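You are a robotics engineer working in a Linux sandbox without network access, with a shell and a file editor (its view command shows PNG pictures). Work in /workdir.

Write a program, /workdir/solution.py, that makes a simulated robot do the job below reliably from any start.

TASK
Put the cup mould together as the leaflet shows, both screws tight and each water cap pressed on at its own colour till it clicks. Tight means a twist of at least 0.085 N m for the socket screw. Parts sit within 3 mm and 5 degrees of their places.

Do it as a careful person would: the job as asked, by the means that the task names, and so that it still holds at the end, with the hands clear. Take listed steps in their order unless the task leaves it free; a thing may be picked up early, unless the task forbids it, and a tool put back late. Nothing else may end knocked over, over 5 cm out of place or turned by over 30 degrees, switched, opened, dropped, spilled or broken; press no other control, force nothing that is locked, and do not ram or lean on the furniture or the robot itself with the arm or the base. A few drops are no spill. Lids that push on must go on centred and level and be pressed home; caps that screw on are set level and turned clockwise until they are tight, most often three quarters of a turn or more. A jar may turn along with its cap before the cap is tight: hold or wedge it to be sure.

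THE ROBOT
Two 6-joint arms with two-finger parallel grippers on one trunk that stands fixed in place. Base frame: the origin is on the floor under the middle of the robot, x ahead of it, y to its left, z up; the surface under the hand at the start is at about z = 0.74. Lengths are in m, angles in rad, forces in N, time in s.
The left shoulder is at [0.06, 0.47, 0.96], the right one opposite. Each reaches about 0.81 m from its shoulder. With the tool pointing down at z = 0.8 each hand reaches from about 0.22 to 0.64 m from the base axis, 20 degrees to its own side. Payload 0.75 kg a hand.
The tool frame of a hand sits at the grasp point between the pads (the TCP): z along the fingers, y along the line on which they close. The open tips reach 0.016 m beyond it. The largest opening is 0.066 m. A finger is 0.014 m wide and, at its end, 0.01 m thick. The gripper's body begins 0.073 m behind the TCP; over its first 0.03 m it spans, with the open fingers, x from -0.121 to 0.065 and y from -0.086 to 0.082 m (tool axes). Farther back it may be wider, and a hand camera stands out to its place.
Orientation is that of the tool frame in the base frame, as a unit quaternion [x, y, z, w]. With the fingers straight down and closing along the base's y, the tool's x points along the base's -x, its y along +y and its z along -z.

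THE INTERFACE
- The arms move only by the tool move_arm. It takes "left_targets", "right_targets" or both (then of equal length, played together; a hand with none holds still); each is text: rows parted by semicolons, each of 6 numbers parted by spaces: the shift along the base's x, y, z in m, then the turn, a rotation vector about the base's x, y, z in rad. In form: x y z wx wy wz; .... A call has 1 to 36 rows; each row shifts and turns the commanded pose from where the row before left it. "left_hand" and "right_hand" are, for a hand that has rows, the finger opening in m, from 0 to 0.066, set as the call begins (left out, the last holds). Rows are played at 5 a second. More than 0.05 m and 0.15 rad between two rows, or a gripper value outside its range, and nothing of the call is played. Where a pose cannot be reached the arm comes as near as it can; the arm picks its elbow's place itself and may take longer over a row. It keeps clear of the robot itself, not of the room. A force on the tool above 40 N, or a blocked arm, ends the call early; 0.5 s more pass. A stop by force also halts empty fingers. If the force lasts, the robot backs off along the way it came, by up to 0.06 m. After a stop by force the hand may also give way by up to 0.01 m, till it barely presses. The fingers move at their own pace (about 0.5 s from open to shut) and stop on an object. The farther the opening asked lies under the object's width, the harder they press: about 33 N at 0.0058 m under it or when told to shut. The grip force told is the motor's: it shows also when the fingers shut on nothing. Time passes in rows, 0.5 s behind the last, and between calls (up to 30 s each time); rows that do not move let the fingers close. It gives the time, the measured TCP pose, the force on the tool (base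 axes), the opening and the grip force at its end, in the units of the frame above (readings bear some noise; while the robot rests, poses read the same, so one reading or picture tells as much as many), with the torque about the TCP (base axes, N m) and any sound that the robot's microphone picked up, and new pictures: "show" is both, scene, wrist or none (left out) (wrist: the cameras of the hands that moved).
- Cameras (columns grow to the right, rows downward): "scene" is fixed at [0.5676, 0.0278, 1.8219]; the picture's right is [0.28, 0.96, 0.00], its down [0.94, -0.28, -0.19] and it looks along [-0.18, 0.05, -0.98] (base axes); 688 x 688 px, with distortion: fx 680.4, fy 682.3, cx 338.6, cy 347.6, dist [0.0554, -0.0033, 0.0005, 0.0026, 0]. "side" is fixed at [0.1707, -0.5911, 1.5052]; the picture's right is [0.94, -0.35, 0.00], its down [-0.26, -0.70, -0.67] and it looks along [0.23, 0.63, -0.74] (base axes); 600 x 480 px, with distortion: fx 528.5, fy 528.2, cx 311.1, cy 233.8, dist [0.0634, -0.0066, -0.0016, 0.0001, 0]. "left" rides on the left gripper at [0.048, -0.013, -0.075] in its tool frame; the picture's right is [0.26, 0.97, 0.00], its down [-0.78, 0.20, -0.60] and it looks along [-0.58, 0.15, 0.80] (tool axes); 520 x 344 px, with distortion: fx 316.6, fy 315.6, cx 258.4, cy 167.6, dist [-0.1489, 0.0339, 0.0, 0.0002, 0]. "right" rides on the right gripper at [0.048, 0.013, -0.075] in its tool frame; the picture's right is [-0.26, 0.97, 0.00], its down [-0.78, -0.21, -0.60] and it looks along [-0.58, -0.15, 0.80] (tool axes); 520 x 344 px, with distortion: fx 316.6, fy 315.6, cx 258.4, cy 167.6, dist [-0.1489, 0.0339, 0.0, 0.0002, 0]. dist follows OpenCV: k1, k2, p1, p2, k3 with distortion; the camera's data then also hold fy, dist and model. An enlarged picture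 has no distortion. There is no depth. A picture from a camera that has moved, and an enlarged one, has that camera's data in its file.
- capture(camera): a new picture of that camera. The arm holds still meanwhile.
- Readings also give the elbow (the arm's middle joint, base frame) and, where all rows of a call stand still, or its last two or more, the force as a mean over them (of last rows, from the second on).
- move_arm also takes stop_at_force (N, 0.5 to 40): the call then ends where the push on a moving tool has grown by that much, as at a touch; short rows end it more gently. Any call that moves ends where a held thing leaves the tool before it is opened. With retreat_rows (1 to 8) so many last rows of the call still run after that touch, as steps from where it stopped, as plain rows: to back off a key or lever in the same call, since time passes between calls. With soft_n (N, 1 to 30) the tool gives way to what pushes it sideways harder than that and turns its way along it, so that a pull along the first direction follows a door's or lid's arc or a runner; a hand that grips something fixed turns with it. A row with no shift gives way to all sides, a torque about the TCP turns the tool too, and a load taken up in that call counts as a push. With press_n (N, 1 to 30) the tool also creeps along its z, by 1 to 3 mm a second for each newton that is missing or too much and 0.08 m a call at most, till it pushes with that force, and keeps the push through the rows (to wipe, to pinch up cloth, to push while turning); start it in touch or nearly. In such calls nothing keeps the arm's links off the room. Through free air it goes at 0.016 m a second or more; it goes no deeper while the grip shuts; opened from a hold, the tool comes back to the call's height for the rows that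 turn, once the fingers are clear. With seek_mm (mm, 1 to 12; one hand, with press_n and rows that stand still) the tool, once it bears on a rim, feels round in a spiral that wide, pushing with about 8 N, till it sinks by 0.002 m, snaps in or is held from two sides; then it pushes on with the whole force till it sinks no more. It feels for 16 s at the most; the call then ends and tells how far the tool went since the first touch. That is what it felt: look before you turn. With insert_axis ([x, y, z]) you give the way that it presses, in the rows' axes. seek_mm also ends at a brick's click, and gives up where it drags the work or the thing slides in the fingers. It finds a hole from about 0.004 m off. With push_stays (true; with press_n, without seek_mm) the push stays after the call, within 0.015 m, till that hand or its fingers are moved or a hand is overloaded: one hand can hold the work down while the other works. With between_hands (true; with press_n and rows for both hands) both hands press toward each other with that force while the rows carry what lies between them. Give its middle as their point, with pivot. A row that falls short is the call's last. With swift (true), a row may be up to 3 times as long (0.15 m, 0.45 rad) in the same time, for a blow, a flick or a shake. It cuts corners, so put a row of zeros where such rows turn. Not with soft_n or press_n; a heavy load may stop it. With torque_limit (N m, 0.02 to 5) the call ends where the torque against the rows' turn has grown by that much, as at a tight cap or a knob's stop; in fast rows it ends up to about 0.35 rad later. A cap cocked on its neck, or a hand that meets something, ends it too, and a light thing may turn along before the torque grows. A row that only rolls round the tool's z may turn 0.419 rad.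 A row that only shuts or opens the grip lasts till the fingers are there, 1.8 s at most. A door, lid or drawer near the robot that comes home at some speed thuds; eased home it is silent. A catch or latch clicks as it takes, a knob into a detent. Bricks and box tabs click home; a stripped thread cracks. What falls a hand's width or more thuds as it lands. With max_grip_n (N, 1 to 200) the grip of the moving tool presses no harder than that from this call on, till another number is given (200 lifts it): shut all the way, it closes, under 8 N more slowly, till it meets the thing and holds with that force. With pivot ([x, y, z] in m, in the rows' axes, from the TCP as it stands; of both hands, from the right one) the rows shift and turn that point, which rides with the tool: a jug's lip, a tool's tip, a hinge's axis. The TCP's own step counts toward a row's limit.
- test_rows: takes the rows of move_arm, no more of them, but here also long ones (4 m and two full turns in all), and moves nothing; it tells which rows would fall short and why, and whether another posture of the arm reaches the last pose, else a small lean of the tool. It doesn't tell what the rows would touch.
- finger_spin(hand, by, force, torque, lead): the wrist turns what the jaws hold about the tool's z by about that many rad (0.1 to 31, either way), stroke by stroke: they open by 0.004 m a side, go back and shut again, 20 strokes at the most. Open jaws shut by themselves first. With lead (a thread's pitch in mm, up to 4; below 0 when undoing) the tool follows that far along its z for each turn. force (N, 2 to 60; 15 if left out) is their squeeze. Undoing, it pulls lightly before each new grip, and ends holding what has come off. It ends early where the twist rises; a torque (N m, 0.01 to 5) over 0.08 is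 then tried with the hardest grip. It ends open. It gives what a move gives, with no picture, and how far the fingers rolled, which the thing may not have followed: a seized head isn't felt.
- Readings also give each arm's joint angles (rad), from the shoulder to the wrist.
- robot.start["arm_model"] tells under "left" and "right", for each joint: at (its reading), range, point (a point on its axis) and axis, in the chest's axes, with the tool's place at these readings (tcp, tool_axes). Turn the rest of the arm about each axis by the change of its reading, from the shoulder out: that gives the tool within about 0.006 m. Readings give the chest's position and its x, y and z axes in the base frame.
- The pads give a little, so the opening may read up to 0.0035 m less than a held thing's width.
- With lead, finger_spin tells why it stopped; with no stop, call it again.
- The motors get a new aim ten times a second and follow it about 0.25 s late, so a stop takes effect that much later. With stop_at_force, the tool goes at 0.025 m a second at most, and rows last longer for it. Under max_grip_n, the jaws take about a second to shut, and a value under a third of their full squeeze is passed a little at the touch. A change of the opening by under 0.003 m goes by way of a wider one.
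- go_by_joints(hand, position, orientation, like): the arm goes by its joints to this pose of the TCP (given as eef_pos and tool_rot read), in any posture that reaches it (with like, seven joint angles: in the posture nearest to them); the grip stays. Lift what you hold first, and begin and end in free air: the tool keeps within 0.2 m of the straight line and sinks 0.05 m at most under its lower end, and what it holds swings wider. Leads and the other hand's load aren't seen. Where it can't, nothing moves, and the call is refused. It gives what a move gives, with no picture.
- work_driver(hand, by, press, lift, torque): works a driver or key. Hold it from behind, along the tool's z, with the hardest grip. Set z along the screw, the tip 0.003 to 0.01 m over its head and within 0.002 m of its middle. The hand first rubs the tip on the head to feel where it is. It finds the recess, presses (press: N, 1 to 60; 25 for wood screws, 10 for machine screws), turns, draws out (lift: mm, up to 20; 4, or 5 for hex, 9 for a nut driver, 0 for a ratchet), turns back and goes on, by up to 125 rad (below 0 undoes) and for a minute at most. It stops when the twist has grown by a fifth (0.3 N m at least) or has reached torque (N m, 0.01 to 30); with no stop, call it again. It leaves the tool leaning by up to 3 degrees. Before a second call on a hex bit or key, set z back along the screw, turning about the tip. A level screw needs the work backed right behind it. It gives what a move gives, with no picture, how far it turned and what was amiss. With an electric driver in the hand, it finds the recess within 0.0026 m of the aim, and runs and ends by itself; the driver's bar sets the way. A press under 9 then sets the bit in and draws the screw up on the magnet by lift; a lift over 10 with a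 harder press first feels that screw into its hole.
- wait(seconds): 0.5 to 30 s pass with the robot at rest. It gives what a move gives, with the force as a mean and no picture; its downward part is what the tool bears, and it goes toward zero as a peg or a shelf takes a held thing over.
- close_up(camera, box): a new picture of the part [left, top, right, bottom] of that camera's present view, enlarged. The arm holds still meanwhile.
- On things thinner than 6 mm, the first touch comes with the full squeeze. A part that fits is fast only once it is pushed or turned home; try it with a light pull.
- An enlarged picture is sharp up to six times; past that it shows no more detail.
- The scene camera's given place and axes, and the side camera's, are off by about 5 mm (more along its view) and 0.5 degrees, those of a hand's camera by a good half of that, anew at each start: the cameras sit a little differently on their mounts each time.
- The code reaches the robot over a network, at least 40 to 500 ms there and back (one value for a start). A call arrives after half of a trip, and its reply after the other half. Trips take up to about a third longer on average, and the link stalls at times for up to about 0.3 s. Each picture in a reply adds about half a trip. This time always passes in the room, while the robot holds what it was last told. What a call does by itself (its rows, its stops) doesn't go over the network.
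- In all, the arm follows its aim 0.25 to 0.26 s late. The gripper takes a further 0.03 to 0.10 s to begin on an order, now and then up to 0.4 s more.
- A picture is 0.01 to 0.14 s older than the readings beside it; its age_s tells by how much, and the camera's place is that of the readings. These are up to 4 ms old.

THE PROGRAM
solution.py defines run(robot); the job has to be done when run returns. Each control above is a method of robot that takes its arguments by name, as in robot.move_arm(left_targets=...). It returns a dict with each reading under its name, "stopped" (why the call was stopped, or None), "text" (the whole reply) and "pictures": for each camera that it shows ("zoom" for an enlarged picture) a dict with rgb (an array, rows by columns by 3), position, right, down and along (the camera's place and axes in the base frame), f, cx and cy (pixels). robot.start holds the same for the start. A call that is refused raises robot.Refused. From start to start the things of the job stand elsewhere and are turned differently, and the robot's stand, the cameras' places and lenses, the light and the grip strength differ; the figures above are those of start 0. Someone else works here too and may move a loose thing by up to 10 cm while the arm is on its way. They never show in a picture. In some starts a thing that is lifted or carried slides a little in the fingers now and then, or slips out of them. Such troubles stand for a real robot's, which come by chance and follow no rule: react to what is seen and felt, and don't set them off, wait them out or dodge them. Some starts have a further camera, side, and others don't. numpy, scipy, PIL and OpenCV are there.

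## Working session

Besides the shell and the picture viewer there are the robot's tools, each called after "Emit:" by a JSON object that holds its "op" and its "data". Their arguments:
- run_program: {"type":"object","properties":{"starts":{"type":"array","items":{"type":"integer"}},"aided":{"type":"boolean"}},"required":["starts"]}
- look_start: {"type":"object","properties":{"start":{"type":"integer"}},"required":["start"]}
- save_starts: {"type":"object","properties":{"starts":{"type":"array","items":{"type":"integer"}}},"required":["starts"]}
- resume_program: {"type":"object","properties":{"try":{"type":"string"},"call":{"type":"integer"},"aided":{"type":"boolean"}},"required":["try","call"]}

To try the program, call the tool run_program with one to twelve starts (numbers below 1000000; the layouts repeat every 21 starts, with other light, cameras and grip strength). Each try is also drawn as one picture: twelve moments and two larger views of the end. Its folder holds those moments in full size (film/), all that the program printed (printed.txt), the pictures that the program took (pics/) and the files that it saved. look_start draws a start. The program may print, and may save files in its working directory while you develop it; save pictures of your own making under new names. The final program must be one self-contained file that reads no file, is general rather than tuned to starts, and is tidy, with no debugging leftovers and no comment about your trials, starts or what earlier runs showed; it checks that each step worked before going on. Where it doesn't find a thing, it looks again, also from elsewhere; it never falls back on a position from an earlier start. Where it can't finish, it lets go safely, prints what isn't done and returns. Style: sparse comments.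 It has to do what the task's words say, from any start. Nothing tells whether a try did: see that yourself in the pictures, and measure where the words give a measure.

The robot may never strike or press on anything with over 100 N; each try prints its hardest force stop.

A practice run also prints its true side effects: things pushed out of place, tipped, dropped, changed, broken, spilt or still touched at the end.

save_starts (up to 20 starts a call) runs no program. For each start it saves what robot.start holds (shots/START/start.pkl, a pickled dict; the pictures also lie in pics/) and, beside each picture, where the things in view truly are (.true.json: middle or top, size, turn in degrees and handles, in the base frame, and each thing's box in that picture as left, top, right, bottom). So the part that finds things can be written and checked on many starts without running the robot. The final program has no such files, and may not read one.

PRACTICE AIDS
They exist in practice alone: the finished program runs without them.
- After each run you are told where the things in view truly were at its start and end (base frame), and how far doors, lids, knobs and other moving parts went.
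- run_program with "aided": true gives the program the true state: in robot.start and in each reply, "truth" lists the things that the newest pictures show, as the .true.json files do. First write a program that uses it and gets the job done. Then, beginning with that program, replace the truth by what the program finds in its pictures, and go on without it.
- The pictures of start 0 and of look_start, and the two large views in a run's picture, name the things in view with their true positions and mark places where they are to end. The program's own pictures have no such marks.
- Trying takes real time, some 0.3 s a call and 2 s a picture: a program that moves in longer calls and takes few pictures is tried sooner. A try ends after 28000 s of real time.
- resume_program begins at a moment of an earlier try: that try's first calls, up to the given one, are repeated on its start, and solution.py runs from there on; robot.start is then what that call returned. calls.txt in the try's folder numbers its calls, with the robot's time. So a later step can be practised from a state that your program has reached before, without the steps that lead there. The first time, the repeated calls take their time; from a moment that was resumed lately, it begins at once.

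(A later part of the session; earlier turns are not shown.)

View /workdir/runs/015_start6/film.png

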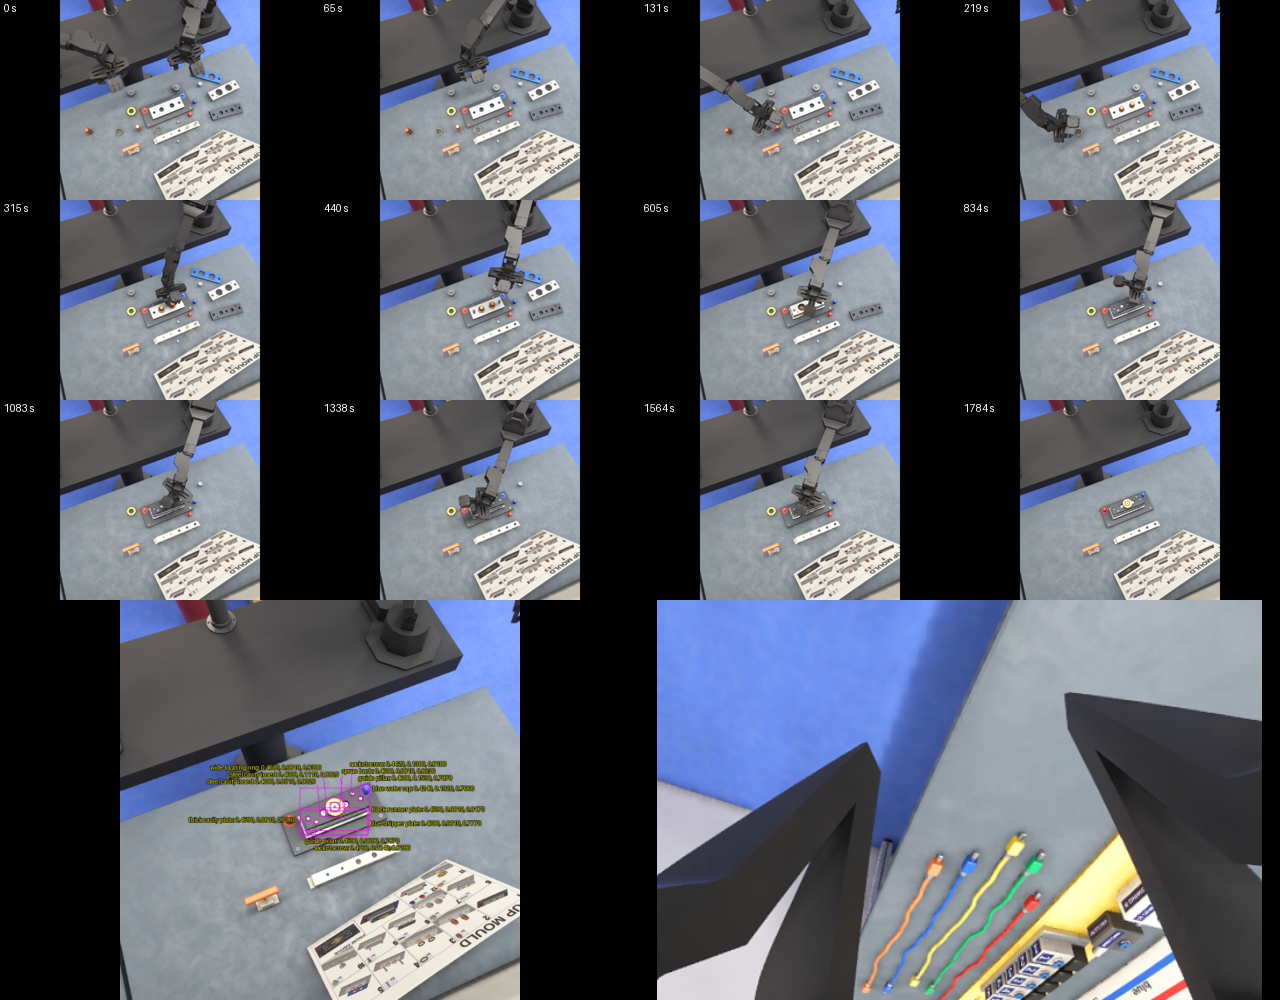

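```bash
cd /workdir; cat dev/L; grep -n "NOTE screw" runs/015_start6/log.txt | head; awk 'f;/NOTE screw/{c++; if(c==2) f=1}' runs/015_start6/log.txt | grep -v "locate\|in hand\|top " | cut -c1-220 | head -120
```

```text
#!/bin/bash
f=runs/$1/log.txt; [ -f $f ] || f=runs/$1/printed.txt
grep -v "TEXT [a-z]* joints allow a turn about the tool's z of: [^|]*$" $f | sed "s/[a-z]* joints allow a turn about the tool's z of: [^|]*//; s/  */ /g"
669:[646 p158 1166s 1867r] NOTE screw 0.1 0.0 [False, True, False, False, False, True, False, False, True, False]
789:[856 p182 1536s 2519r] NOTE screw 0.0 15.0 [False, False, False, False, False, False, False, False, False, False]
[857 p183 1536s 2521r]    placed screw 0.5 [-0.   0.1 -1.1 -0.8 -0.5  0. ]
[858 p183 1539s 2524r] bush left 0.0 [array([ 0.   , -0.393,  0.038,  0.055,  0.025,  0.   ]), array([ 7.64 , -0.786,  0.038,  0.055,  0.025,  0.   ])] [0.4078 0.3103 0.74  ] [0.4678 0.0813 0.8105] True
[860 p184 1544s 2530r]    seen bush 0.59 [-0.2 -0.  -0. ]
[862 p185 1546s 2532r]    seen bush 0.62 [-0.2 -0.1 -0. ]
[866 p185 1551s 2536r]    at grasp 3 [-1.  -0.1  0.1  2.3 -8.6 -2.2]
[867 p185 1552s 2538r]    gripped 0.0228 20.8 [-1.8  0.3 -0.3  3.1 -6.8 -2.2]
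[868 p185 1556s 2543r]    lifted 0.0228 [0.1, 0.4, -5.2]
[871 p187 1560s 2550r]    wide 0.77 0.79 [-0.2  0.1  0.4  4.8  4.7 -0. ]
[873 p188 1562s 2553r]    hover [ 0.47  1.35 19.45  0.13  0.07  0.33]
[875 p188 1564s 2556r]    ready [-1.36  0.84 16.28 -0.27  0.46 -0.28]
[876 p188 1566s 2558r]    touch [-0.44  0.44 11.06 -0.09  0.07 -0.02] [2.7, -1.9, 2.0]
[877 p188 1569s 2566r]    rubbed [ 0.66  0.94  4.79  0.02  0.25 -0.16] [1.6, -3.3, 1.5]
[878 p189 1569s 2568r]    now at [ 0.4   0.4   5.01  0.01 -0.48 -0.19]
[879 p189 1571s 2572r]    down [ 0.66 -0.04  0.22 -0.13  0.03  0.24] [-9.4, 8.1, 1.4]
[880 p189 1573s 2575r]    pressed 6 [ 0.85 -0.02 -0.51 -0.13  0.2   0.24] [-6.1, 5.4, 4.0]
[881 p190 1573s 2577r]    sits [ 0.58  0.04 -0.03 -0.03  0.21  0.11]
[885 p191 1578s 2585r]    placed bush 0.87 [ 0.6 -1.1 -0.6 10.   4.9  0. ]
[886 p191 1580s 2588r] collar left 22.0 [array([ 1.446, -1.048,  0.062,  0.055,  0.025,  0.   ]), array([ 4.129, -0.786,  0.062,  0.055,  0.025,  0.   ])] [ 0.4076 -0.0994  0.74  ] [0.4678 0.0813 0.824 ] True
[888 p192 1585s 2593r]    seen collar 0.74 [-0.3  0.9 -0. ]
[890 p193 1587s 2596r]    seen collar 0.71 [-0.2 -0.4 -0. ]
[894 p193 1592s 2599r]    at grasp 3 [ 0.2  0.4 -0.4 -0.4 -8.5 -2.9]
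[895 p193 1594s 2601r]    gripped 0.0461 20.9 [-0.5  0.6 -1.5 -2.6 -4.7  1.7]
[896 p193 1598s 2604r]    lifted 0.0461 [1.5, -0.7, -4.5]
[901 p196 1603s 2613r]    hover [-0.96 -2.73 16.68 -0.1  -0.11  0.29]
[903 p196 1605s 2615r]    ready [ 0.34  0.06 16.09  0.25 -0.42  1.36]
[904 p196 1607s 2616r]    touch [-0.25 -1.7  12.48  0.1   0.21 -0.  ] [-5.7, 6.1, -0.4]
[905 p196 1610s 2622r]    rubbed [-1.15 -0.08  9.6   0.    0.9  -0.05] [-3.8, 3.0, 1.4]
[906 p197 1610s 2623r]    now at [-0.93  0.08  8.87 -0.27 -4.   -0.03]
[908 p198 1612s 2627r]    hover [-0.75 -1.1  17.82 -0.22  0.07 -0.17]
[910 p198 1615s 2629r]    ready [-0.26 -1.07 15.55 -0.22  0.19 -0.17]
[911 p198 1616s 2630r]    touch [ 1.27  0.84 12.06  0.13 -0.08  0.35] [0.8, -0.6, 1.7]
[912 p198 1620s 2636r]    rubbed [-3.82 -0.16  5.42  0.19  1.07  0.62] [-1.4, 1.2, 2.4]
[913 p199 1620s 2638r]    now at [-1.27  0.1   6.17  0.    0.89  0.56]
[914 p199 1622s 2641r]    down [ 1.46 -0.16 -0.13 -0.01 -0.2   0.32] [2.0, -2.6, 7.3]
[915 p199 1623s 2644r]    pressed 6 [ 1.19  0.17 -0.68  0.13 -0.2   0.16] [3.1, -2.4, 9.4]
[916 p200 1623s 2646r]    sits [ 1.27 -0.02 -0.19  0.04 -0.03  0.17]
[920 p201 1628s 2652r]    placed collar 0.8 [ 0.5 -0.2 -0.1  3.2 -1.4 -0. ]
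[921 p201 1631s 2655r] red cap left 22.0 [array([5.659, 3.926, 0.031, 0.055, 0.025, 0.   ]), array([2.828, 0.13 , 0.036, 0.055, 0.082, 0.   ])] [0.5443 0.1836 0.74  ] [ 0.4317 -0.0306  0.752 ] True
[923 p202 1638s 2660r]    seen red cap 0.63 [ 0.4  0.6 -0. ]
[925 p203 1640s 2662r]    seen red cap 0.6 [-0.3 -0.4 -0. ]
[930 p203 1646s 2666r]    at grasp 4 [ 0.4  0.8  1.8 -6.1 -1.2 11.8]
[931 p203 1648s 2667r]    gripped 0.0196 21.4 [ 0.6  1.4  0.1 -4.6 -5.4  8.6]
[932 p203 1652s 2671r]    lifted 0.0196 [7.2, -2.7, -0.9]
[933 p204 1652s 2673r]    wide 0.67 0.72 [  0.1  -0.1  -0.4 -27.   28.3  -0.2]
[938 p206 1665s 2686r]    wide 0.62 0.62 [-0.3 -0.1  0.3  0.1 -0.6 -0. ]
[938 p206 1665s 2686r]    hover [ 1.27  2.6  19.78  0.43  0.12  0.36]
[940 p206 1668s 2689r]    ready [ 0.03 -1.64 23.05 -0.43  0.58  0.52]
[941 p206 1670s 2690r]    touch [ 1.34 -0.72 14.49  0.   -0.13 -0.01] [-5.1, 8.2, 2.1]
[942 p206 1674s 2694r]    rubbed [ 0.05  0.78  7.74  0.52 -0.12 -0.32] [5.3, -6.5, -0.6]
[943 p207 1674s 2695r]    now at [ 0.84  0.99  7.59  0.54 -0.43 -0.29]
[944 p207 1676s 2697r]    down [ 1.88  0.95  1.31  0.3  -0.12 -0.12] [-3.6, 5.7, 4.9]
[945 p207 1677s 2698r]    down [ 1.87  0.23  1.31  0.09 -0.12 -0.05] [4.5, -8.3, -0.4]
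[946 p207 1678s 2699r]    pressed 6 [ 1.36 -0.25  0.97 -0.25 -0.06  0.09] [4.0, -5.4, 0.4]
[947 p208 1678s 2701r]    sits [ 1.43 -0.28  1.61 -0.29 -0.35  0.06]
[948 p208 1680s 2702r]    down [ 1.6  -0.49  2.53  0.2  -0.21 -0.04] [-8.8, 14.1, 3.7]
[949 p208 1683s 2706r]       TEXT heard: snap
[949 p208 1683s 2706r]    pressed 10 [ 1.91  0.26  1.42  0.19 -0.03  0.08] [-1.4, 3.5, 5.3]
[950 p209 1683s 2707r]    sits [ 1.52  0.12  0.19  0.31 -2.71  0.02]
[951 p209 1687s 2711r]    pressed 14 [ 1.02  0.05 -1.01  0.61 -2.45  0.04] [-5.4, 10.5, 10.6]
[952 p210 1687s 2712r]    sits [ 1.58  0.13  0.18  0.57 -3.12  0.03]
[953 p210 1692s 2716r]    pressed 18 [ 1.62  0.14  0.7   0.28 -3.29 -0.2 ] [2.8, -1.6, 8.1]
[954 p211 1692s 2717r]    wide 0.67 0.68 [ -0.1  -0.1   0.2   2.  -14.7  -0.1]
[954 p211 1692s 2717r]    sits [ 1.52  0.14  0.34  0.34 -3.36 -0.21]
[955 p211 1696s 2721r]    pressed 22 [ 1.47 -0.36  0.45  0.07 -3.42 -0.37] [6.4, -8.4, 15.1]
[956 p212 1696s 2723r]    sits [ 1.53 -0.05  0.3   0.14 -3.4  -0.36]
[957 p212 1700s 2726r]    pressed 26 [ 1.86 -0.12 -0.72  0.17 -3.29 -0.28] [2.4, -5.9, 17.7]
[958 p213 1700s 2728r]    sits [ 1.77 -0.04  0.08  0.21 -3.21 -0.31]
[962 p214 1705s 2733r]    placed red cap 0.84 [ 0.3  0.   0.  -1.2  4.  -0. ]
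[963 p214 1709s 2736r] blue cap left 0.0 [array([ 0.568, -1.179,  0.036,  0.055,  0.025,  0.   ]), array([ 0.769, -0.917,  0.036,  0.055,  0.082,  0.   ])] [0.4895 0.2389 0.74  ] [0.4319 0.1934 0.752 ] True
[965 p215 1717s 2742r]    seen blue cap 0.61 [ 0.   0.2 -0. ]
[967 p216 1719s 2745r]    seen blue cap 0.59 [ 0.1 -0.7 -0. ]
[969 p216 1722s 2747r]    at grasp 1 [  0.7   0.1  -0.2  -0.9 -12.5  -2.2]
[970 p216 1723s 2748r]    gripped 0.0194 21.1 [  0.    0.5  -0.7   0.  -10.7  -2.2]
[971 p216 1727s 2752r]    lifted 0.0194 [0.2, 0.2, -3.2]
[972 p217 1727s 2754r]    wide 0.63 0.66 [ 0.2  0.1 -0.5 -1.2 -0.4 -0. ]
[976 p219 1734s 2766r]    wide 0.54 0.58 [  0.4  -0.4  -0.1 -34.7 -26.   -0.1]
[976 p219 1734s 2766r]    hover [-1.45  0.93 22.39  0.21 -0.39 -0.19]
[978 p219 1737s 2770r]    ready [-0.78 -1.13 18.66 -0.32 -0.58  0.11]
[979 p219 1738s 2771r]    touch [-0.64 -0.15 15.17 -0.02  0.09  0.17] [-5.1, 4.2, 0.6]
[980 p219 1742s 2776r]    rubbed [ 0.23 -0.48 11.07  0.03  0.29  0.39] [-4.6, 2.6, 0.2]
[981 p220 1742s 2778r]    now at [ 0.49  0.32 11.66  0.08 -0.08  0.41]
[982 p220 1744s 2780r]    down [ 0.74  0.71  2.26  0.22 -0.33  0.34] [0.2, -0.7, 3.2]
[983 p220 1745s 2781r]    down [ 0.73  0.74  2.25 -0.01 -0.38  0.34] [-3.9, 3.9, 3.3]
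[984 p220 1747s 2783r]    pressed 6 [ 0.44  0.67  1.37 -0.09 -0.1   0.35] [-4.1, 3.1, 6.2]
[985 p221 1747s 2784r]    sits [ 1.2   0.32  1.01 -0.12 -1.29  0.32]
[986 p221 1748s 2786r]    down [ 1.14  0.39  1.14  0.09 -0.69 -0.12] [-4.3, 3.2, 5.7]
[987 p221 1752s 2798r]       TEXT heard: snap
[987 p221 1752s 2798r]    pressed 10 [ 1.91  0.04  0.04  0.1  -0.39 -0.19] [-4.5, 4.1, 13.3]
[988 p222 1752s 2799r]    sits [ 1.78  0.23 -0.19  0.11 -1.1  -0.18]
[989 p222 1756s 2818r]    pressed 14 [ 1.88  0.27 -0.15  0.07 -0.93 -0.12] [-4.1, 2.6, 14.7]
[990 p223 1756s 2820r]    sits [ 1.79  0.24 -0.19  0.08 -1.16 -0.12]
[991 p223 1760s 2836r]    pressed 18 [ 1.56  0.76 -0.38 -0.07 -1.01 -0.22] [-5.4, 3.6, 14.8]
[992 p224 1760s 2838r]    sits [ 1.74  0.22 -0.22 -0.06 -1.21 -0.29]
[993 p224 1764s 2846r]    pressed 22 [ 1.69 -0.35 -0.67  0.   -1.13 -0.59] [-1.4, 1.4, 17.1]
[994 p225 1764s 2848r]    wide 0.53 0.61 [  0.   -0.    0.5 -27.1 -20.8  -0.1]
[994 p225 1764s 2848r]    sits [ 1.94  0.15 -0.07  0.04 -3.1  -0.57]
[995 p225 1768s 2853r]    pressed 26 [ 1.65 -0.13 -0.53  0.21 -3.05 -0.71] [-3.4, 2.8, 17.5]
[996 p226 1768s 2855r]    sits [ 1.74  0.16 -0.12  0.26 -3.13 -0.69]
[1000 p227 1773s 2860r]    placed blue cap 0.63 [ 0.1 -0.5 -0.1  0.9  2.6 -0. ]
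[1002 p227 1784s 2865r] NOTE end
```

```bash
cd /workdir && grep -n "tighten\|turned\|TEXT\|TROUBLE\|NOTE screw" runs/015_start6/log.txt | awk -F: '$1>430' | cut -d: -f2- | cut -c1-260 | sed 's/  */ /g' | head -110
```

```text
[366 p112 673s 919r] TEXT stopped in row 17 (left hand): the held thing left the tool; the commanded pose is now the measured one
[366 p112 673s 919r] TROUBLE the left arm was stopped: stopped in row 17 (left hand): the held thing left the tool; the commanded pose is now the measured one
[457 p137 815s 1148r] tighten left 0.0 [ 52.5 -127.5] [0.0041 0. 0.034 ]
[464 p138 834s 1213r] turned {} 2 False -179.0 0.0088 [7.2, -5.2, -4.6] [-0.1, 0.01, 0.04] [ 2. 1.6 -0.9 -6.7 -1.2 -0. ]
[472 p139 848s 1241r] TEXT stopped in row 1 (left hand): the force on the tool passed its limit at 40 N (the readings are from after the stop); the commanded pose is now the measured one
[472 p139 848s 1241r] TROUBLE the left arm was stopped: stopped in row 1 (left hand): the force on the tool passed its limit at 40 N (the readings are from after the stop); the commanded pose is now the measured one
[474 p139 852s 1248r] tighten left 0.0 [ 52.5 -127.5] [0.0041 0. 0.034 ]
[481 p140 867s 1311r] turned {} 2 False -180.0 0.009 [4.6, -5.1, -4.4] [-0.05, -0.07, 0.06] [ 1.5 0.4 -0.6 -3.7 -4.8 -0. ]
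[490 p141 886s 1367r] turned {} 2 False -179.0 0.0085 [4.7, -4.8, -5.5] [-0.09, -0.11, 0.0] [ 0.7 -0. -0.8 -9.6 -6.1 -0. ]
[499 p142 906s 1410r] turned {} 2 False -180.0 0.0086 [4.4, -2.2, -4.0] [-0.13, -0.14, 0.01] [ 1. -0.6 -0.5 -4.1 -9.4 -0. ]
[508 p143 926s 1448r] turned {} 2 False -180.0 0.0086 [7.4, -6.7, -2.1] [0.03, 0.06, 0.03] [ 1.5 -0.5 -0.7 -1.4 0.3 0. ]
[517 p144 946s 1495r] turned {} 2 False -179.0 0.0087 [9.3, -8.5, -1.7] [0.14, 0.15, 0.0] [ 0.7 -0.7 -0.5 -12. -2.4 -0. ]
[526 p145 966s 1548r] turned {} 2 False -179.0 0.0091 [5.3, -3.6, -2.9] [-0.11, -0.09, 0.0] [ 2.6 -0.1 -0.2 -1.1 -2.6 -0. ]
[535 p146 986s 1597r] turned {} 2 False -179.0 0.0088 [4.4, -3.8, -4.1] [0.05, -0.02, 0.08] [ 0.9 -1. -0.8 -5.9 4.3 0. ]
[544 p147 1006s 1629r] turned {} 2 False -180.0 0.0085 [8.7, -5.8, -1.8] [0.15, 0.09, 0.06] [ 1.8 -0.4 -0.4 -3.3 7.1 0. ]
[553 p148 1025s 1655r] turned {} 2 False -180.0 0.0086 [7.5, -7.0, -2.6] [0.06, 0.09, 0.05] [-0.2 -0.9 -1.1 4.8 6.3 -0. ]
[562 p149 1044s 1672r] turned {'torque_limit': 0.06} 0 False -44.0 0.0083 [10.1, -7.0, -2.5] [0.07, 0.18, 0.03] [ 1. 0.2 -0.3 -6.5 -0.1 -0. ]
[571 p150 1056s 1686r] TEXT stopped in row 3 (left hand): the torque grew by the amount asked; the commanded pose is now the measured one
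[571 p150 1056s 1686r] turned {'torque_limit': 0.085} 0 True -4.0 0.0088 [-3.4, 1.3, -1.3] [-0.04, -0.18, -0.07] [-0.4 0.1 -1.6 -0.7 7.8 0. ]
[580 p151 1069s 1703r] turned {'torque_limit': 0.11} 0 False -45.0 0.0088 [8.9, -8.7, -5.0] [0.04, 0.09, 0.05] [ 0.3 -0.2 -1.3 0.8 7.2 0. ]
[589 p152 1083s 1726r] turned {'torque_limit': 0.135} 0 False -45.0 0.0084 [5.1, -4.0, -4.0] [0.0, 0.12, 0.07] [ 0.9 -0. -0.7 4.7 7.7 0. ]
[598 p153 1097s 1756r] turned {'torque_limit': 0.16} 0 False -45.0 0.0085 [8.0, -7.6, -2.5] [0.05, 0.09, 0.05] [ 0.4 -0. -1.7 -0.3 3.1 0. ]
[607 p154 1109s 1772r] TEXT stopped in row 3 (left hand): the torque grew by the amount asked; the commanded pose is now the measured one
[607 p154 1109s 1772r] turned {'torque_limit': 0.06} 3 True -8.0 0.009 [-0.7, 0.7, -1.2] [-0.01, -0.09, -0.06] [-1.2 1. -2.2 3.8 6.8 -0. ]
[616 p155 1121s 1796r] turned {'torque_limit': 0.085} 3 False -45.0 0.0085 [5.2, -5.5, -2.7] [-0.08, -0.14, 0.03] [ 1.8 -1.6 -0.2 -3.7 1.5 -0. ]
[625 p156 1136s 1823r] turned {'torque_limit': 0.11} 3 False -45.0 0.0087 [1.6, -2.4, -3.8] [-0.11, -0.01, 0.07] [-0.1 0.5 -0.8 6.7 9. 0. ]
[634 p157 1148s 1838r] TEXT stopped in row 3 (left hand): the torque grew by the amount asked; the commanded pose is now the measured one
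[634 p157 1148s 1838r] turned {'torque_limit': 0.135} 3 True -12.0 0.009 [-1.2, 1.2, -1.1] [-0.05, -0.09, -0.07] [-1.2 -0.2 -1.8 -1.1 5.7 0. ]
[643 p158 1161s 1863r] turned {'torque_limit': 0.16} 3 False -45.0 0.0085 [0.6, -1.2, -6.1] [-0.13, -0.18, 0.05] [-1.7 0.2 -0.5 5. 8.4 0. ]
[646 p158 1166s 1867r] NOTE screw 0.1 0.0 [False, True, False, False, False, True, False, False, True, False]
[648 p159 1170s 1871r] tighten left 14.999999999999998 [ 15. -105.] [0.0007 0. 0.0358]
[655 p160 1184s 1896r] turned {} 2 False -120.0 0.0086 [-10.4, 9.3, -0.5] [-0.03, -0.16, 0.02] [ 1. 0. -1.3 1.3 1.3 0. ]
[664 p161 1202s 1927r] turned {} 2 False -120.0 0.0087 [-11.0, 10.1, 2.9] [-0.01, -0.14, 0.08] [ 2. 0.4 -2.3 4.1 -12.6 -0. ]
[673 p162 1219s 1967r] turned {} 2 False -120.0 0.0088 [-8.8, 9.0, 1.2] [-0.08, -0.18, 0.05] [ 2.1 -0.2 -2.2 -5.8 -11.5 -0. ]
[682 p163 1236s 2011r] turned {} 2 False -120.0 0.0085 [-10.6, 9.9, 2.4] [-0.08, -0.15, 0.06] [ 1.9 -1.1 -2. 5.2 -2.7 0. ]
[691 p164 1252s 2032r] turned {} 2 False -120.0 0.0084 [-11.0, 10.0, 0.7] [-0.02, -0.2, 0.06] [ 0.6 -0.9 -1.1 3.1 8.9 -0. ]
[700 p165 1269s 2058r] turned {} 2 False -120.0 0.0088 [-9.8, 8.5, -1.2] [-0.06, -0.21, 0.05] [ 1.2 -1.4 -2.1 5.5 4.6 0. ]
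[709 p166 1286s 2083r] turned {} 2 False -120.0 0.0084 [-8.4, 9.3, 0.5] [-0.01, -0.22, 0.05] [ 1.5 -1.4 -1.8 0.4 -2.3 -0. ]
[718 p167 1303s 2119r] turned {} 2 False -120.0 0.0088 [-8.4, 7.8, 1.8] [-0.09, -0.2, 0.03] [ 1. -0.7 -1.8 -3.1 -7. -0. ]
[727 p168 1320s 2150r] turned {} 2 False -120.0 0.0085 [-7.8, 7.5, 0.4] [-0.03, -0.22, 0.08] [ 1.5 0.9 -0.7 4.8 -6.8 -0. ]
[736 p169 1338s 2178r] turned {} 2 False -120.0 0.0077 [-8.7, 6.9, 1.8] [-0.07, -0.17, 0.05] [ 1.3 0.2 1.6 -2.2 -9.8 -0. ]
[745 p170 1354s 2211r] turned {} 2 False -120.0 0.0084 [-9.5, 8.1, -0.7] [-0.07, -0.22, 0.04] [-0. -1.6 -0.9 -0.3 7. -0. ]
[754 p171 1372s 2242r] turned {} 2 False -120.0 0.0077 [-9.3, 8.6, 0.5] [-0.12, -0.16, 0.02] [ 0.3 0.7 0.2 4.3 -7.1 -0. ]
[763 p172 1388s 2272r] turned {} 2 False -120.0 0.0089 [-9.2, 8.0, -0.9] [-0.08, -0.15, 0.14] [ 0. -1.6 -1.6 3. -4.4 -0. ]
[772 p173 1404s 2291r] turned {'torque_limit': 0.06} 0 False -45.0 0.0087 [-9.2, 8.9, -0.2] [-0.05, -0.16, -0.02] [ 0.3 0.9 -1.1 2.1 -0.4 -0. ]
[781 p174 1418s 2311r] turned {'torque_limit': 0.085} 0 False -45.0 0.009 [-7.8, 7.1, -1.5] [-0.1, -0.2, 0.01] [ 0.3 1.2 -1.2 0.8 2.7 0. ]
[790 p175 1432s 2334r] turned {'torque_limit': 0.11} 0 False -45.0 0.0092 [-8.1, 7.8, -0.4] [0.0, -0.13, 0.02] [ 1.9 0.5 -2.2 -5.6 3.2 -0. ]
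[799 p176 1447s 2369r] turned {'torque_limit': 0.135} 0 False -44.0 0.0093 [-8.6, 7.7, 0.1] [-0.07, -0.12, 0.03] [ 1.5 2.2 -1.8 1.5 -0.7 -0. ]
[808 p177 1461s 2397r] turned {'torque_limit': 0.16} 0 False -45.0 0.0088 [-9.3, 8.1, -1.3] [-0.09, -0.21, 0.07] [ 0.3 0.6 -1.9 1.1 6.7 0. ]
[817 p178 1476s 2422r] turned {'torque_limit': 0.06} 3 False -45.0 0.009 [-8.2, 8.1, 2.6] [-0.03, -0.13, 0.08] [ 1. 0.9 -1.5 -1.2 3.3 0. ]
[826 p179 1490s 2443r] turned {'torque_limit': 0.085} 3 False -45.0 0.0092 [-7.9, 8.5, 1.5] [-0.05, -0.19, 0.06] [ 1.3 1.2 -2.3 -2.8 3.6 0. ]
[835 p180 1503s 2457r] turned {'torque_limit': 0.11} 3 False -45.0 0.009 [-8.2, 8.0, 1.0] [-0.04, -0.13, 0.08] [-0.3 0.1 -1.6 -0.9 7.8 0. ]
[844 p181 1516s 2480r] turned {'torque_limit': 0.135} 3 False -45.0 0.0089 [-8.5, 7.8, 1.6] [-0.04, -0.17, 0.08] [-0.1 1.7 -1.2 1.3 -4.6 0. ]
[853 p182 1530s 2512r] turned {'torque_limit': 0.16} 3 False -45.0 0.009 [-7.5, 8.0, 0.5] [-0.09, -0.17, 0.09] [ 0.2 0.5 -1.8 -1.8 3.1 0. ]
[856 p182 1536s 2519r] NOTE screw 0.0 15.0 [False, False, False, False, False, False, False, False, False, False]
[949 p208 1683s 2706r] TEXT heard: snap
[987 p221 1752s 2798r] TEXT heard: snap
```

```bash
cd /workdir && grep -n "tighten\|turned\|TEXT\|TROUBLE\|NOTE screw" runs/015_start0/log.txt | awk -F: '$1>430' | cut -d: -f2- | cut -c1-260 | sed 's/  */ /g; s/the commanded pose is now the measured one//' | head -70; sed -n '/^\[457 /,/^\[474 /p' runs/015_start6/log.txt | cut -c1-200
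```

```text
[487 p150 911s 1350r] tighten right 14.999999999999998 [105. -15.] [0.0007 0. 0.0358]
[496 p151 937s 1387r] turned {} 2 False -120.0 0.0089 [-9.1, -9.6, 0.5] [0.2, -0.12, 0.03] [-0.6 0.5 -2. 4.3 2.4 0. ]
[505 p152 954s 1418r] turned {} 2 False -120.0 0.0086 [-7.6, -9.7, 0.5] [0.22, -0.1, 0.03] [ 0.8 0.1 -1.1 -0.1 -0.4 -0. ]
[514 p153 971s 1446r] turned {} 2 False -120.0 0.0087 [-9.4, -9.9, 0.9] [0.2, -0.04, 0.05] [-0.1 0.2 -1.3 4. 0.6 0. ]
[523 p154 988s 1472r] turned {} 2 False -120.0 0.0086 [-8.8, -10.0, 2.6] [0.2, -0.02, 0.03] [-0.3 1.1 -1.5 7.7 -4.7 -0. ]
[532 p155 1004s 1512r] turned {} 2 False -120.0 0.0084 [-7.7, -9.2, -0.1] [0.24, -0.12, 0.05] [-0.2 1.6 -1.4 -0.8 -2.8 -0. ]
[541 p156 1021s 1551r] turned {} 2 False -120.0 0.0084 [-7.1, -7.5, 0.5] [0.18, -0.09, 0.02] [ 0.1 1.8 -0.4 7.7 3.6 0. ]
[550 p157 1038s 1590r] turned {} 2 False -120.0 0.0086 [-7.4, -8.0, 1.6] [0.17, -0.11, 0.09] [-0.6 2.6 -0.2 9.1 -2.8 0. ]
[559 p158 1054s 1628r] turned {} 2 False -120.0 0.0084 [-7.1, -8.0, 2.3] [0.17, -0.02, 0.02] [-1.6 2.4 -0.4 8.1 -3.2 0. ]
[568 p159 1071s 1662r] turned {} 2 False -120.0 0.0082 [-7.1, -6.9, -0.8] [0.22, -0.05, 0.06] [-3.4 2.6 -1.1 -0.7 2.4 -0. ]
[577 p160 1088s 1693r] turned {} 2 False -120.0 0.0081 [-7.1, -9.2, -0.2] [0.21, -0.05, 0.0] [ 0.3 1.5 -1.5 -2.2 4.8 -0. ]
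[586 p161 1105s 1728r] turned {} 2 False -120.0 0.0085 [-8.2, -9.2, 0.8] [0.24, -0.05, 0.04] [-1.3 1.5 -1. 5.6 -1.9 0. ]
[595 p162 1121s 1773r] turned {} 2 False -120.0 0.0084 [0.1, 0.1, 1.9] [-0.15, 0.08, 0.04] [-2. 2. -1.3 -7. -0.3 0. ]
[604 p163 1138s 1799r] turned {} 2 False -119.0 0.0087 [-7.3, -8.2, 2.1] [0.15, -0.08, 0.12] [-0.5 1.5 -1.7 0.7 -3. -0. ]
[613 p164 1154s 1819r] turned {'torque_limit': 0.06} 0 False -44.0 0.0086 [-7.3, -7.7, 0.3] [0.15, -0.03, 0.06] [-1.5 0.6 -1.3 1.2 3.3 0. ]
[622 p165 1168s 1832r] turned {'torque_limit': 0.085} 0 False -45.0 0.0084 [-6.8, -7.5, 1.2] [0.13, -0.09, 0.04] [-0.4 1.1 -1.4 3.5 2.3 -0. ]
[631 p166 1181s 1847r] turned {'torque_limit': 0.11} 0 False -44.0 0.0083 [-7.7, -8.8, -0.1] [0.2, -0.1, 0.06] [-2.2 0.6 -1.5 -1.6 4.2 0. ]
[640 p167 1194s 1867r] turned {'torque_limit': 0.135} 0 False -44.0 0.0082 [-7.7, -8.0, 0.8] [0.16, -0.08, 0.01] [-1.1 0.7 -1.6 -1.5 1.1 -0. ]
[649 p168 1208s 1880r] turned {'torque_limit': 0.16} 0 False -44.0 0.0081 [-8.2, -8.0, 0.9] [0.04, -0.08, 0.0] [0.3 1.1 0.2 0.9 2.6 0. ]
[658 p169 1221s 1897r] TEXT stopped in row 3 (right hand): the torque grew by the amount asked; 
[658 p169 1221s 1897r] turned {'torque_limit': 0.06} 3 True -3.0 0.0088 [-7.2, -6.5, -3.0] [0.04, -0.13, -0.05] [-1.9 -0.6 -1.3 -4.8 5.1 0. ]
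[667 p170 1232s 1915r] TEXT stopped in row 3 (right hand): the torque grew by the amount asked; 
[667 p170 1232s 1915r] turned {'torque_limit': 0.085} 3 True -4.0 0.0082 [-6.3, -6.6, -2.8] [0.03, -0.15, -0.01] [-1.7 0.1 -1.9 0.5 4.4 -0. ]
[676 p171 1244s 1930r] TEXT stopped in row 3 (right hand): the torque grew by the amount asked; 
[676 p171 1244s 1930r] turned {'torque_limit': 0.11} 3 True -15.0 0.0087 [0.5, -0.9, -0.8] [-0.04, -0.14, -0.04] [-0. 1.5 -1.6 0.4 4.2 0. ]
[685 p172 1257s 1949r] turned {'torque_limit': 0.135} 3 False -45.0 0.0085 [-6.8, -7.6, 1.1] [0.17, -0.03, -0.02] [-1.1 1.7 -0.4 5.2 1.4 -0. ]
[694 p173 1272s 1977r] turned {'torque_limit': 0.16} 3 False -44.0 0.0089 [-5.8, -6.6, 2.6] [0.18, -0.09, 0.02] [-0.5 1. -1.5 4.7 7.1 0. ]
[697 p173 1276s 1984r] NOTE screw 0.0 15.0 [False, False, False, False, False, True, True, True, False, False]
[699 p174 1280s 1988r] tighten left 0.0 [ 45. -135.] [0.0041 0. 0.034 ]
[708 p175 1308s 2044r] turned {} 2 False -179.0 0.0087 [8.1, -7.6, 0.2] [0.0, 0.08, 0.08] [ 2.6 -0.4 -2.3 1.1 -0.3 0. ]
[717 p176 1329s 2081r] turned {} 2 False -179.0 0.0086 [5.5, -4.3, -4.0] [-0.13, 0.0, 0.02] [ 1.8 0.2 -1.1 -2.8 -4.8 -0. ]
[726 p177 1349s 2123r] turned {} 2 False -179.0 0.0081 [9.3, -9.8, -1.9] [0.04, 0.06, 0.07] [ 0.9 0.4 -1.1 -10.1 -8.2 -0. ]
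[735 p178 1370s 2175r] turned {} 2 False -180.0 0.0085 [9.8, -10.2, -2.2] [0.18, 0.17, 0.07] [ 1.4 0.5 -1.1 -6.4 -13.9 -0. ]
[744 p179 1391s 2226r] turned {} 2 False -180.0 0.0084 [9.1, -9.1, -0.9] [0.01, 0.09, 0.03] [ 2.1 -0.8 -0.5 -12.2 -10.3 -0.1]
[753 p180 1412s 2280r] turned {} 2 False -179.0 0.0083 [5.8, -5.3, -3.7] [-0.01, -0.07, 0.12] [ 2.7 0.8 -1.6 -4.3 -11.8 -0. ]
[762 p181 1432s 2326r] turned {} 2 False -180.0 0.0082 [5.7, -5.4, -5.6] [-0.06, -0.08, 0.04] [ 1.5 -0.1 -1. -5.5 -10.2 -0. ]
[771 p182 1453s 2374r] turned {} 2 False -180.0 0.0083 [5.1, -5.2, -4.3] [-0.05, 0.0, 0.02] [ 2.1 0.4 -1.3 -5.2 -7.2 -0. ]
[780 p183 1473s 2416r] turned {} 2 False -179.0 0.0084 [8.2, -7.0, -2.8] [0.1, 0.0, 0.07] [ 3.2 0.8 -1.4 -5. -2.9 -0. ]
[789 p184 1491s 2438r] TEXT stopped in row 3 (left hand): the torque grew by the amount asked; 
[789 p184 1491s 2438r] turned {'torque_limit': 0.06} 0 True -3.0 0.0089 [1.3, -2.6, 1.6] [0.08, 0.2, -0.03] [ 0.1 0.1 -1.3 -1.9 -2.5 -0. ]
[798 p185 1504s 2454r] turned {'torque_limit': 0.085} 0 False -44.0 0.008 [3.1, -3.6, -6.2] [-0.19, -0.04, 0.13] [ 0.6 0.5 -1.8 -0.6 -2. 0. ]
[807 p186 1518s 2475r] turned {'torque_limit': 0.11} 0 False -45.0 0.0081 [5.8, -3.9, -5.9] [0.02, -0.07, 0.02] [ 0.8 1.7 -1.2 2.2 1.7 -0. ]
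[816 p187 1532s 2501r] turned {'torque_limit': 0.135} 0 False -44.0 0.0083 [8.2, -7.7, -3.9] [0.14, 0.06, 0.11] [ 1.1 1.3 -1. 0.1 -0.7 0. ]
[825 p188 1547s 2529r] turned {'torque_limit': 0.16} 0 False -45.0 0.0082 [9.3, -9.7, -2.9] [0.1, 0.1, 0.05] [ 0.5 1.1 -0.9 3.1 1.4 -0. ]
[834 p189 1560s 2550r] TEXT stopped in row 3 (left hand): the torque grew by the amount asked; 
[834 p189 1560s 2550r] turned {'torque_limit': 0.06} 3 True -9.0 0.0088 [3.3, -2.5, 2.1] [0.08, 0.17, -0.05] [ 0.4 0.2 -0.9 4.4 -0.6 -0. ]
[843 p190 1571s 2570r] TEXT stopped in row 2 (left hand): the torque grew by the amount asked; 
[843 p190 1571s 2570r] turned {'torque_limit': 0.085} 3 True -1.0 0.0084 [5.5, -5.7, 4.8] [0.11, 0.15, -0.03] [ 0.4 -0.4 -1.6 3.2 -0.9 0. ]
[852 p191 1586s 2598r] turned {'torque_limit': 0.11} 3 False -44.0 0.0085 [7.4, -7.0, -3.6] [0.13, 0.04, 0.06] [ 1.3 1.6 -1.2 -1.1 3.2 0. ]
[861 p192 1599s 2618r] TEXT stopped in row 3 (left hand): the torque grew by the amount asked; 
[861 p192 1599s 2618r] turned {'torque_limit': 0.135} 3 True -7.0 0.0088 [2.5, -2.6, 2.5] [0.14, 0.13, -0.03] [-0.4 0.5 -1.5 0.8 4.8 -0. ]
[870 p193 1612s 2633r] turned {'torque_limit': 0.16} 3 False -44.0 0.0082 [7.7, -6.5, -3.2] [0.13, 0.13, 0.05] [ 2.4 1.3 -1.4 -1.9 5.4 0. ]
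[873 p193 1618s 2638r] NOTE screw 0.0 0.0 [True, False, False, False, False, True, True, False, True, False]
[964 p219 1771s 2806r] TEXT heard: snap
[1002 p232 1846s 2882r] TEXT heard: snap
[457 p137 815s 1148r] tighten left 0.0 [  52.5 -127.5] [0.0041 0.     0.034 ]
[459 p138 822s 1155r]    locate 306 0.75 [ 0.  -0.  -0.7  5.9  6.9  1. ] 2.6
[459 p138 822s 1155r]    top 0.84 [-1.57  0.88]
[462 p138 827s 1166r]    rests [-0.5 -0.3 -2.1  1.8 -1.5 -0.5] [-0.7, 1.8, 6.8]
[463 p138 828s 1174r]    shut 0.0089 20.5 [0.01, 0.09, 0.04] [-0.3 -0.5 -1.5  1.8 -1.6 -2.5]
[464 p138 834s 1213r]    turned {} 2 False -179.0 0.0088 [7.2, -5.2, -4.6] [-0.1, 0.01, 0.04] [ 2.   1.6 -0.9 -6.7 -1.2 -0. ]
[468 p139 842s 1226r]    locate 306 0.69 [ 0.2  0.5 -0.6  3.   2.7  2.2] 2.7
[468 p139 842s 1226r]    top 0.82 [-1.6   0.94]
[471 p139 847s 1236r]    rests [-0.  -0.2 -1.3 -2.3  2.5  6.3] [3.3, -2.9, 11.4]
[472 p139 848s 1241r]       TEXT stopped in row 1 (left hand): the force on the tool passed its limit at 40 N (the readings are from after the stop); the commanded pose is now the measured one
[472 p139 848s 1241r] TROUBLE the left arm was stopped: stopped in row 1 (left hand): the force on the tool passed its limit at 40 N (the readings are from after the stop); the commanded pose is now t
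[474 p139 852s 1248r] tighten left 0.0 [  52.5 -127.5] [0.0041 0.     0.034 ]
```

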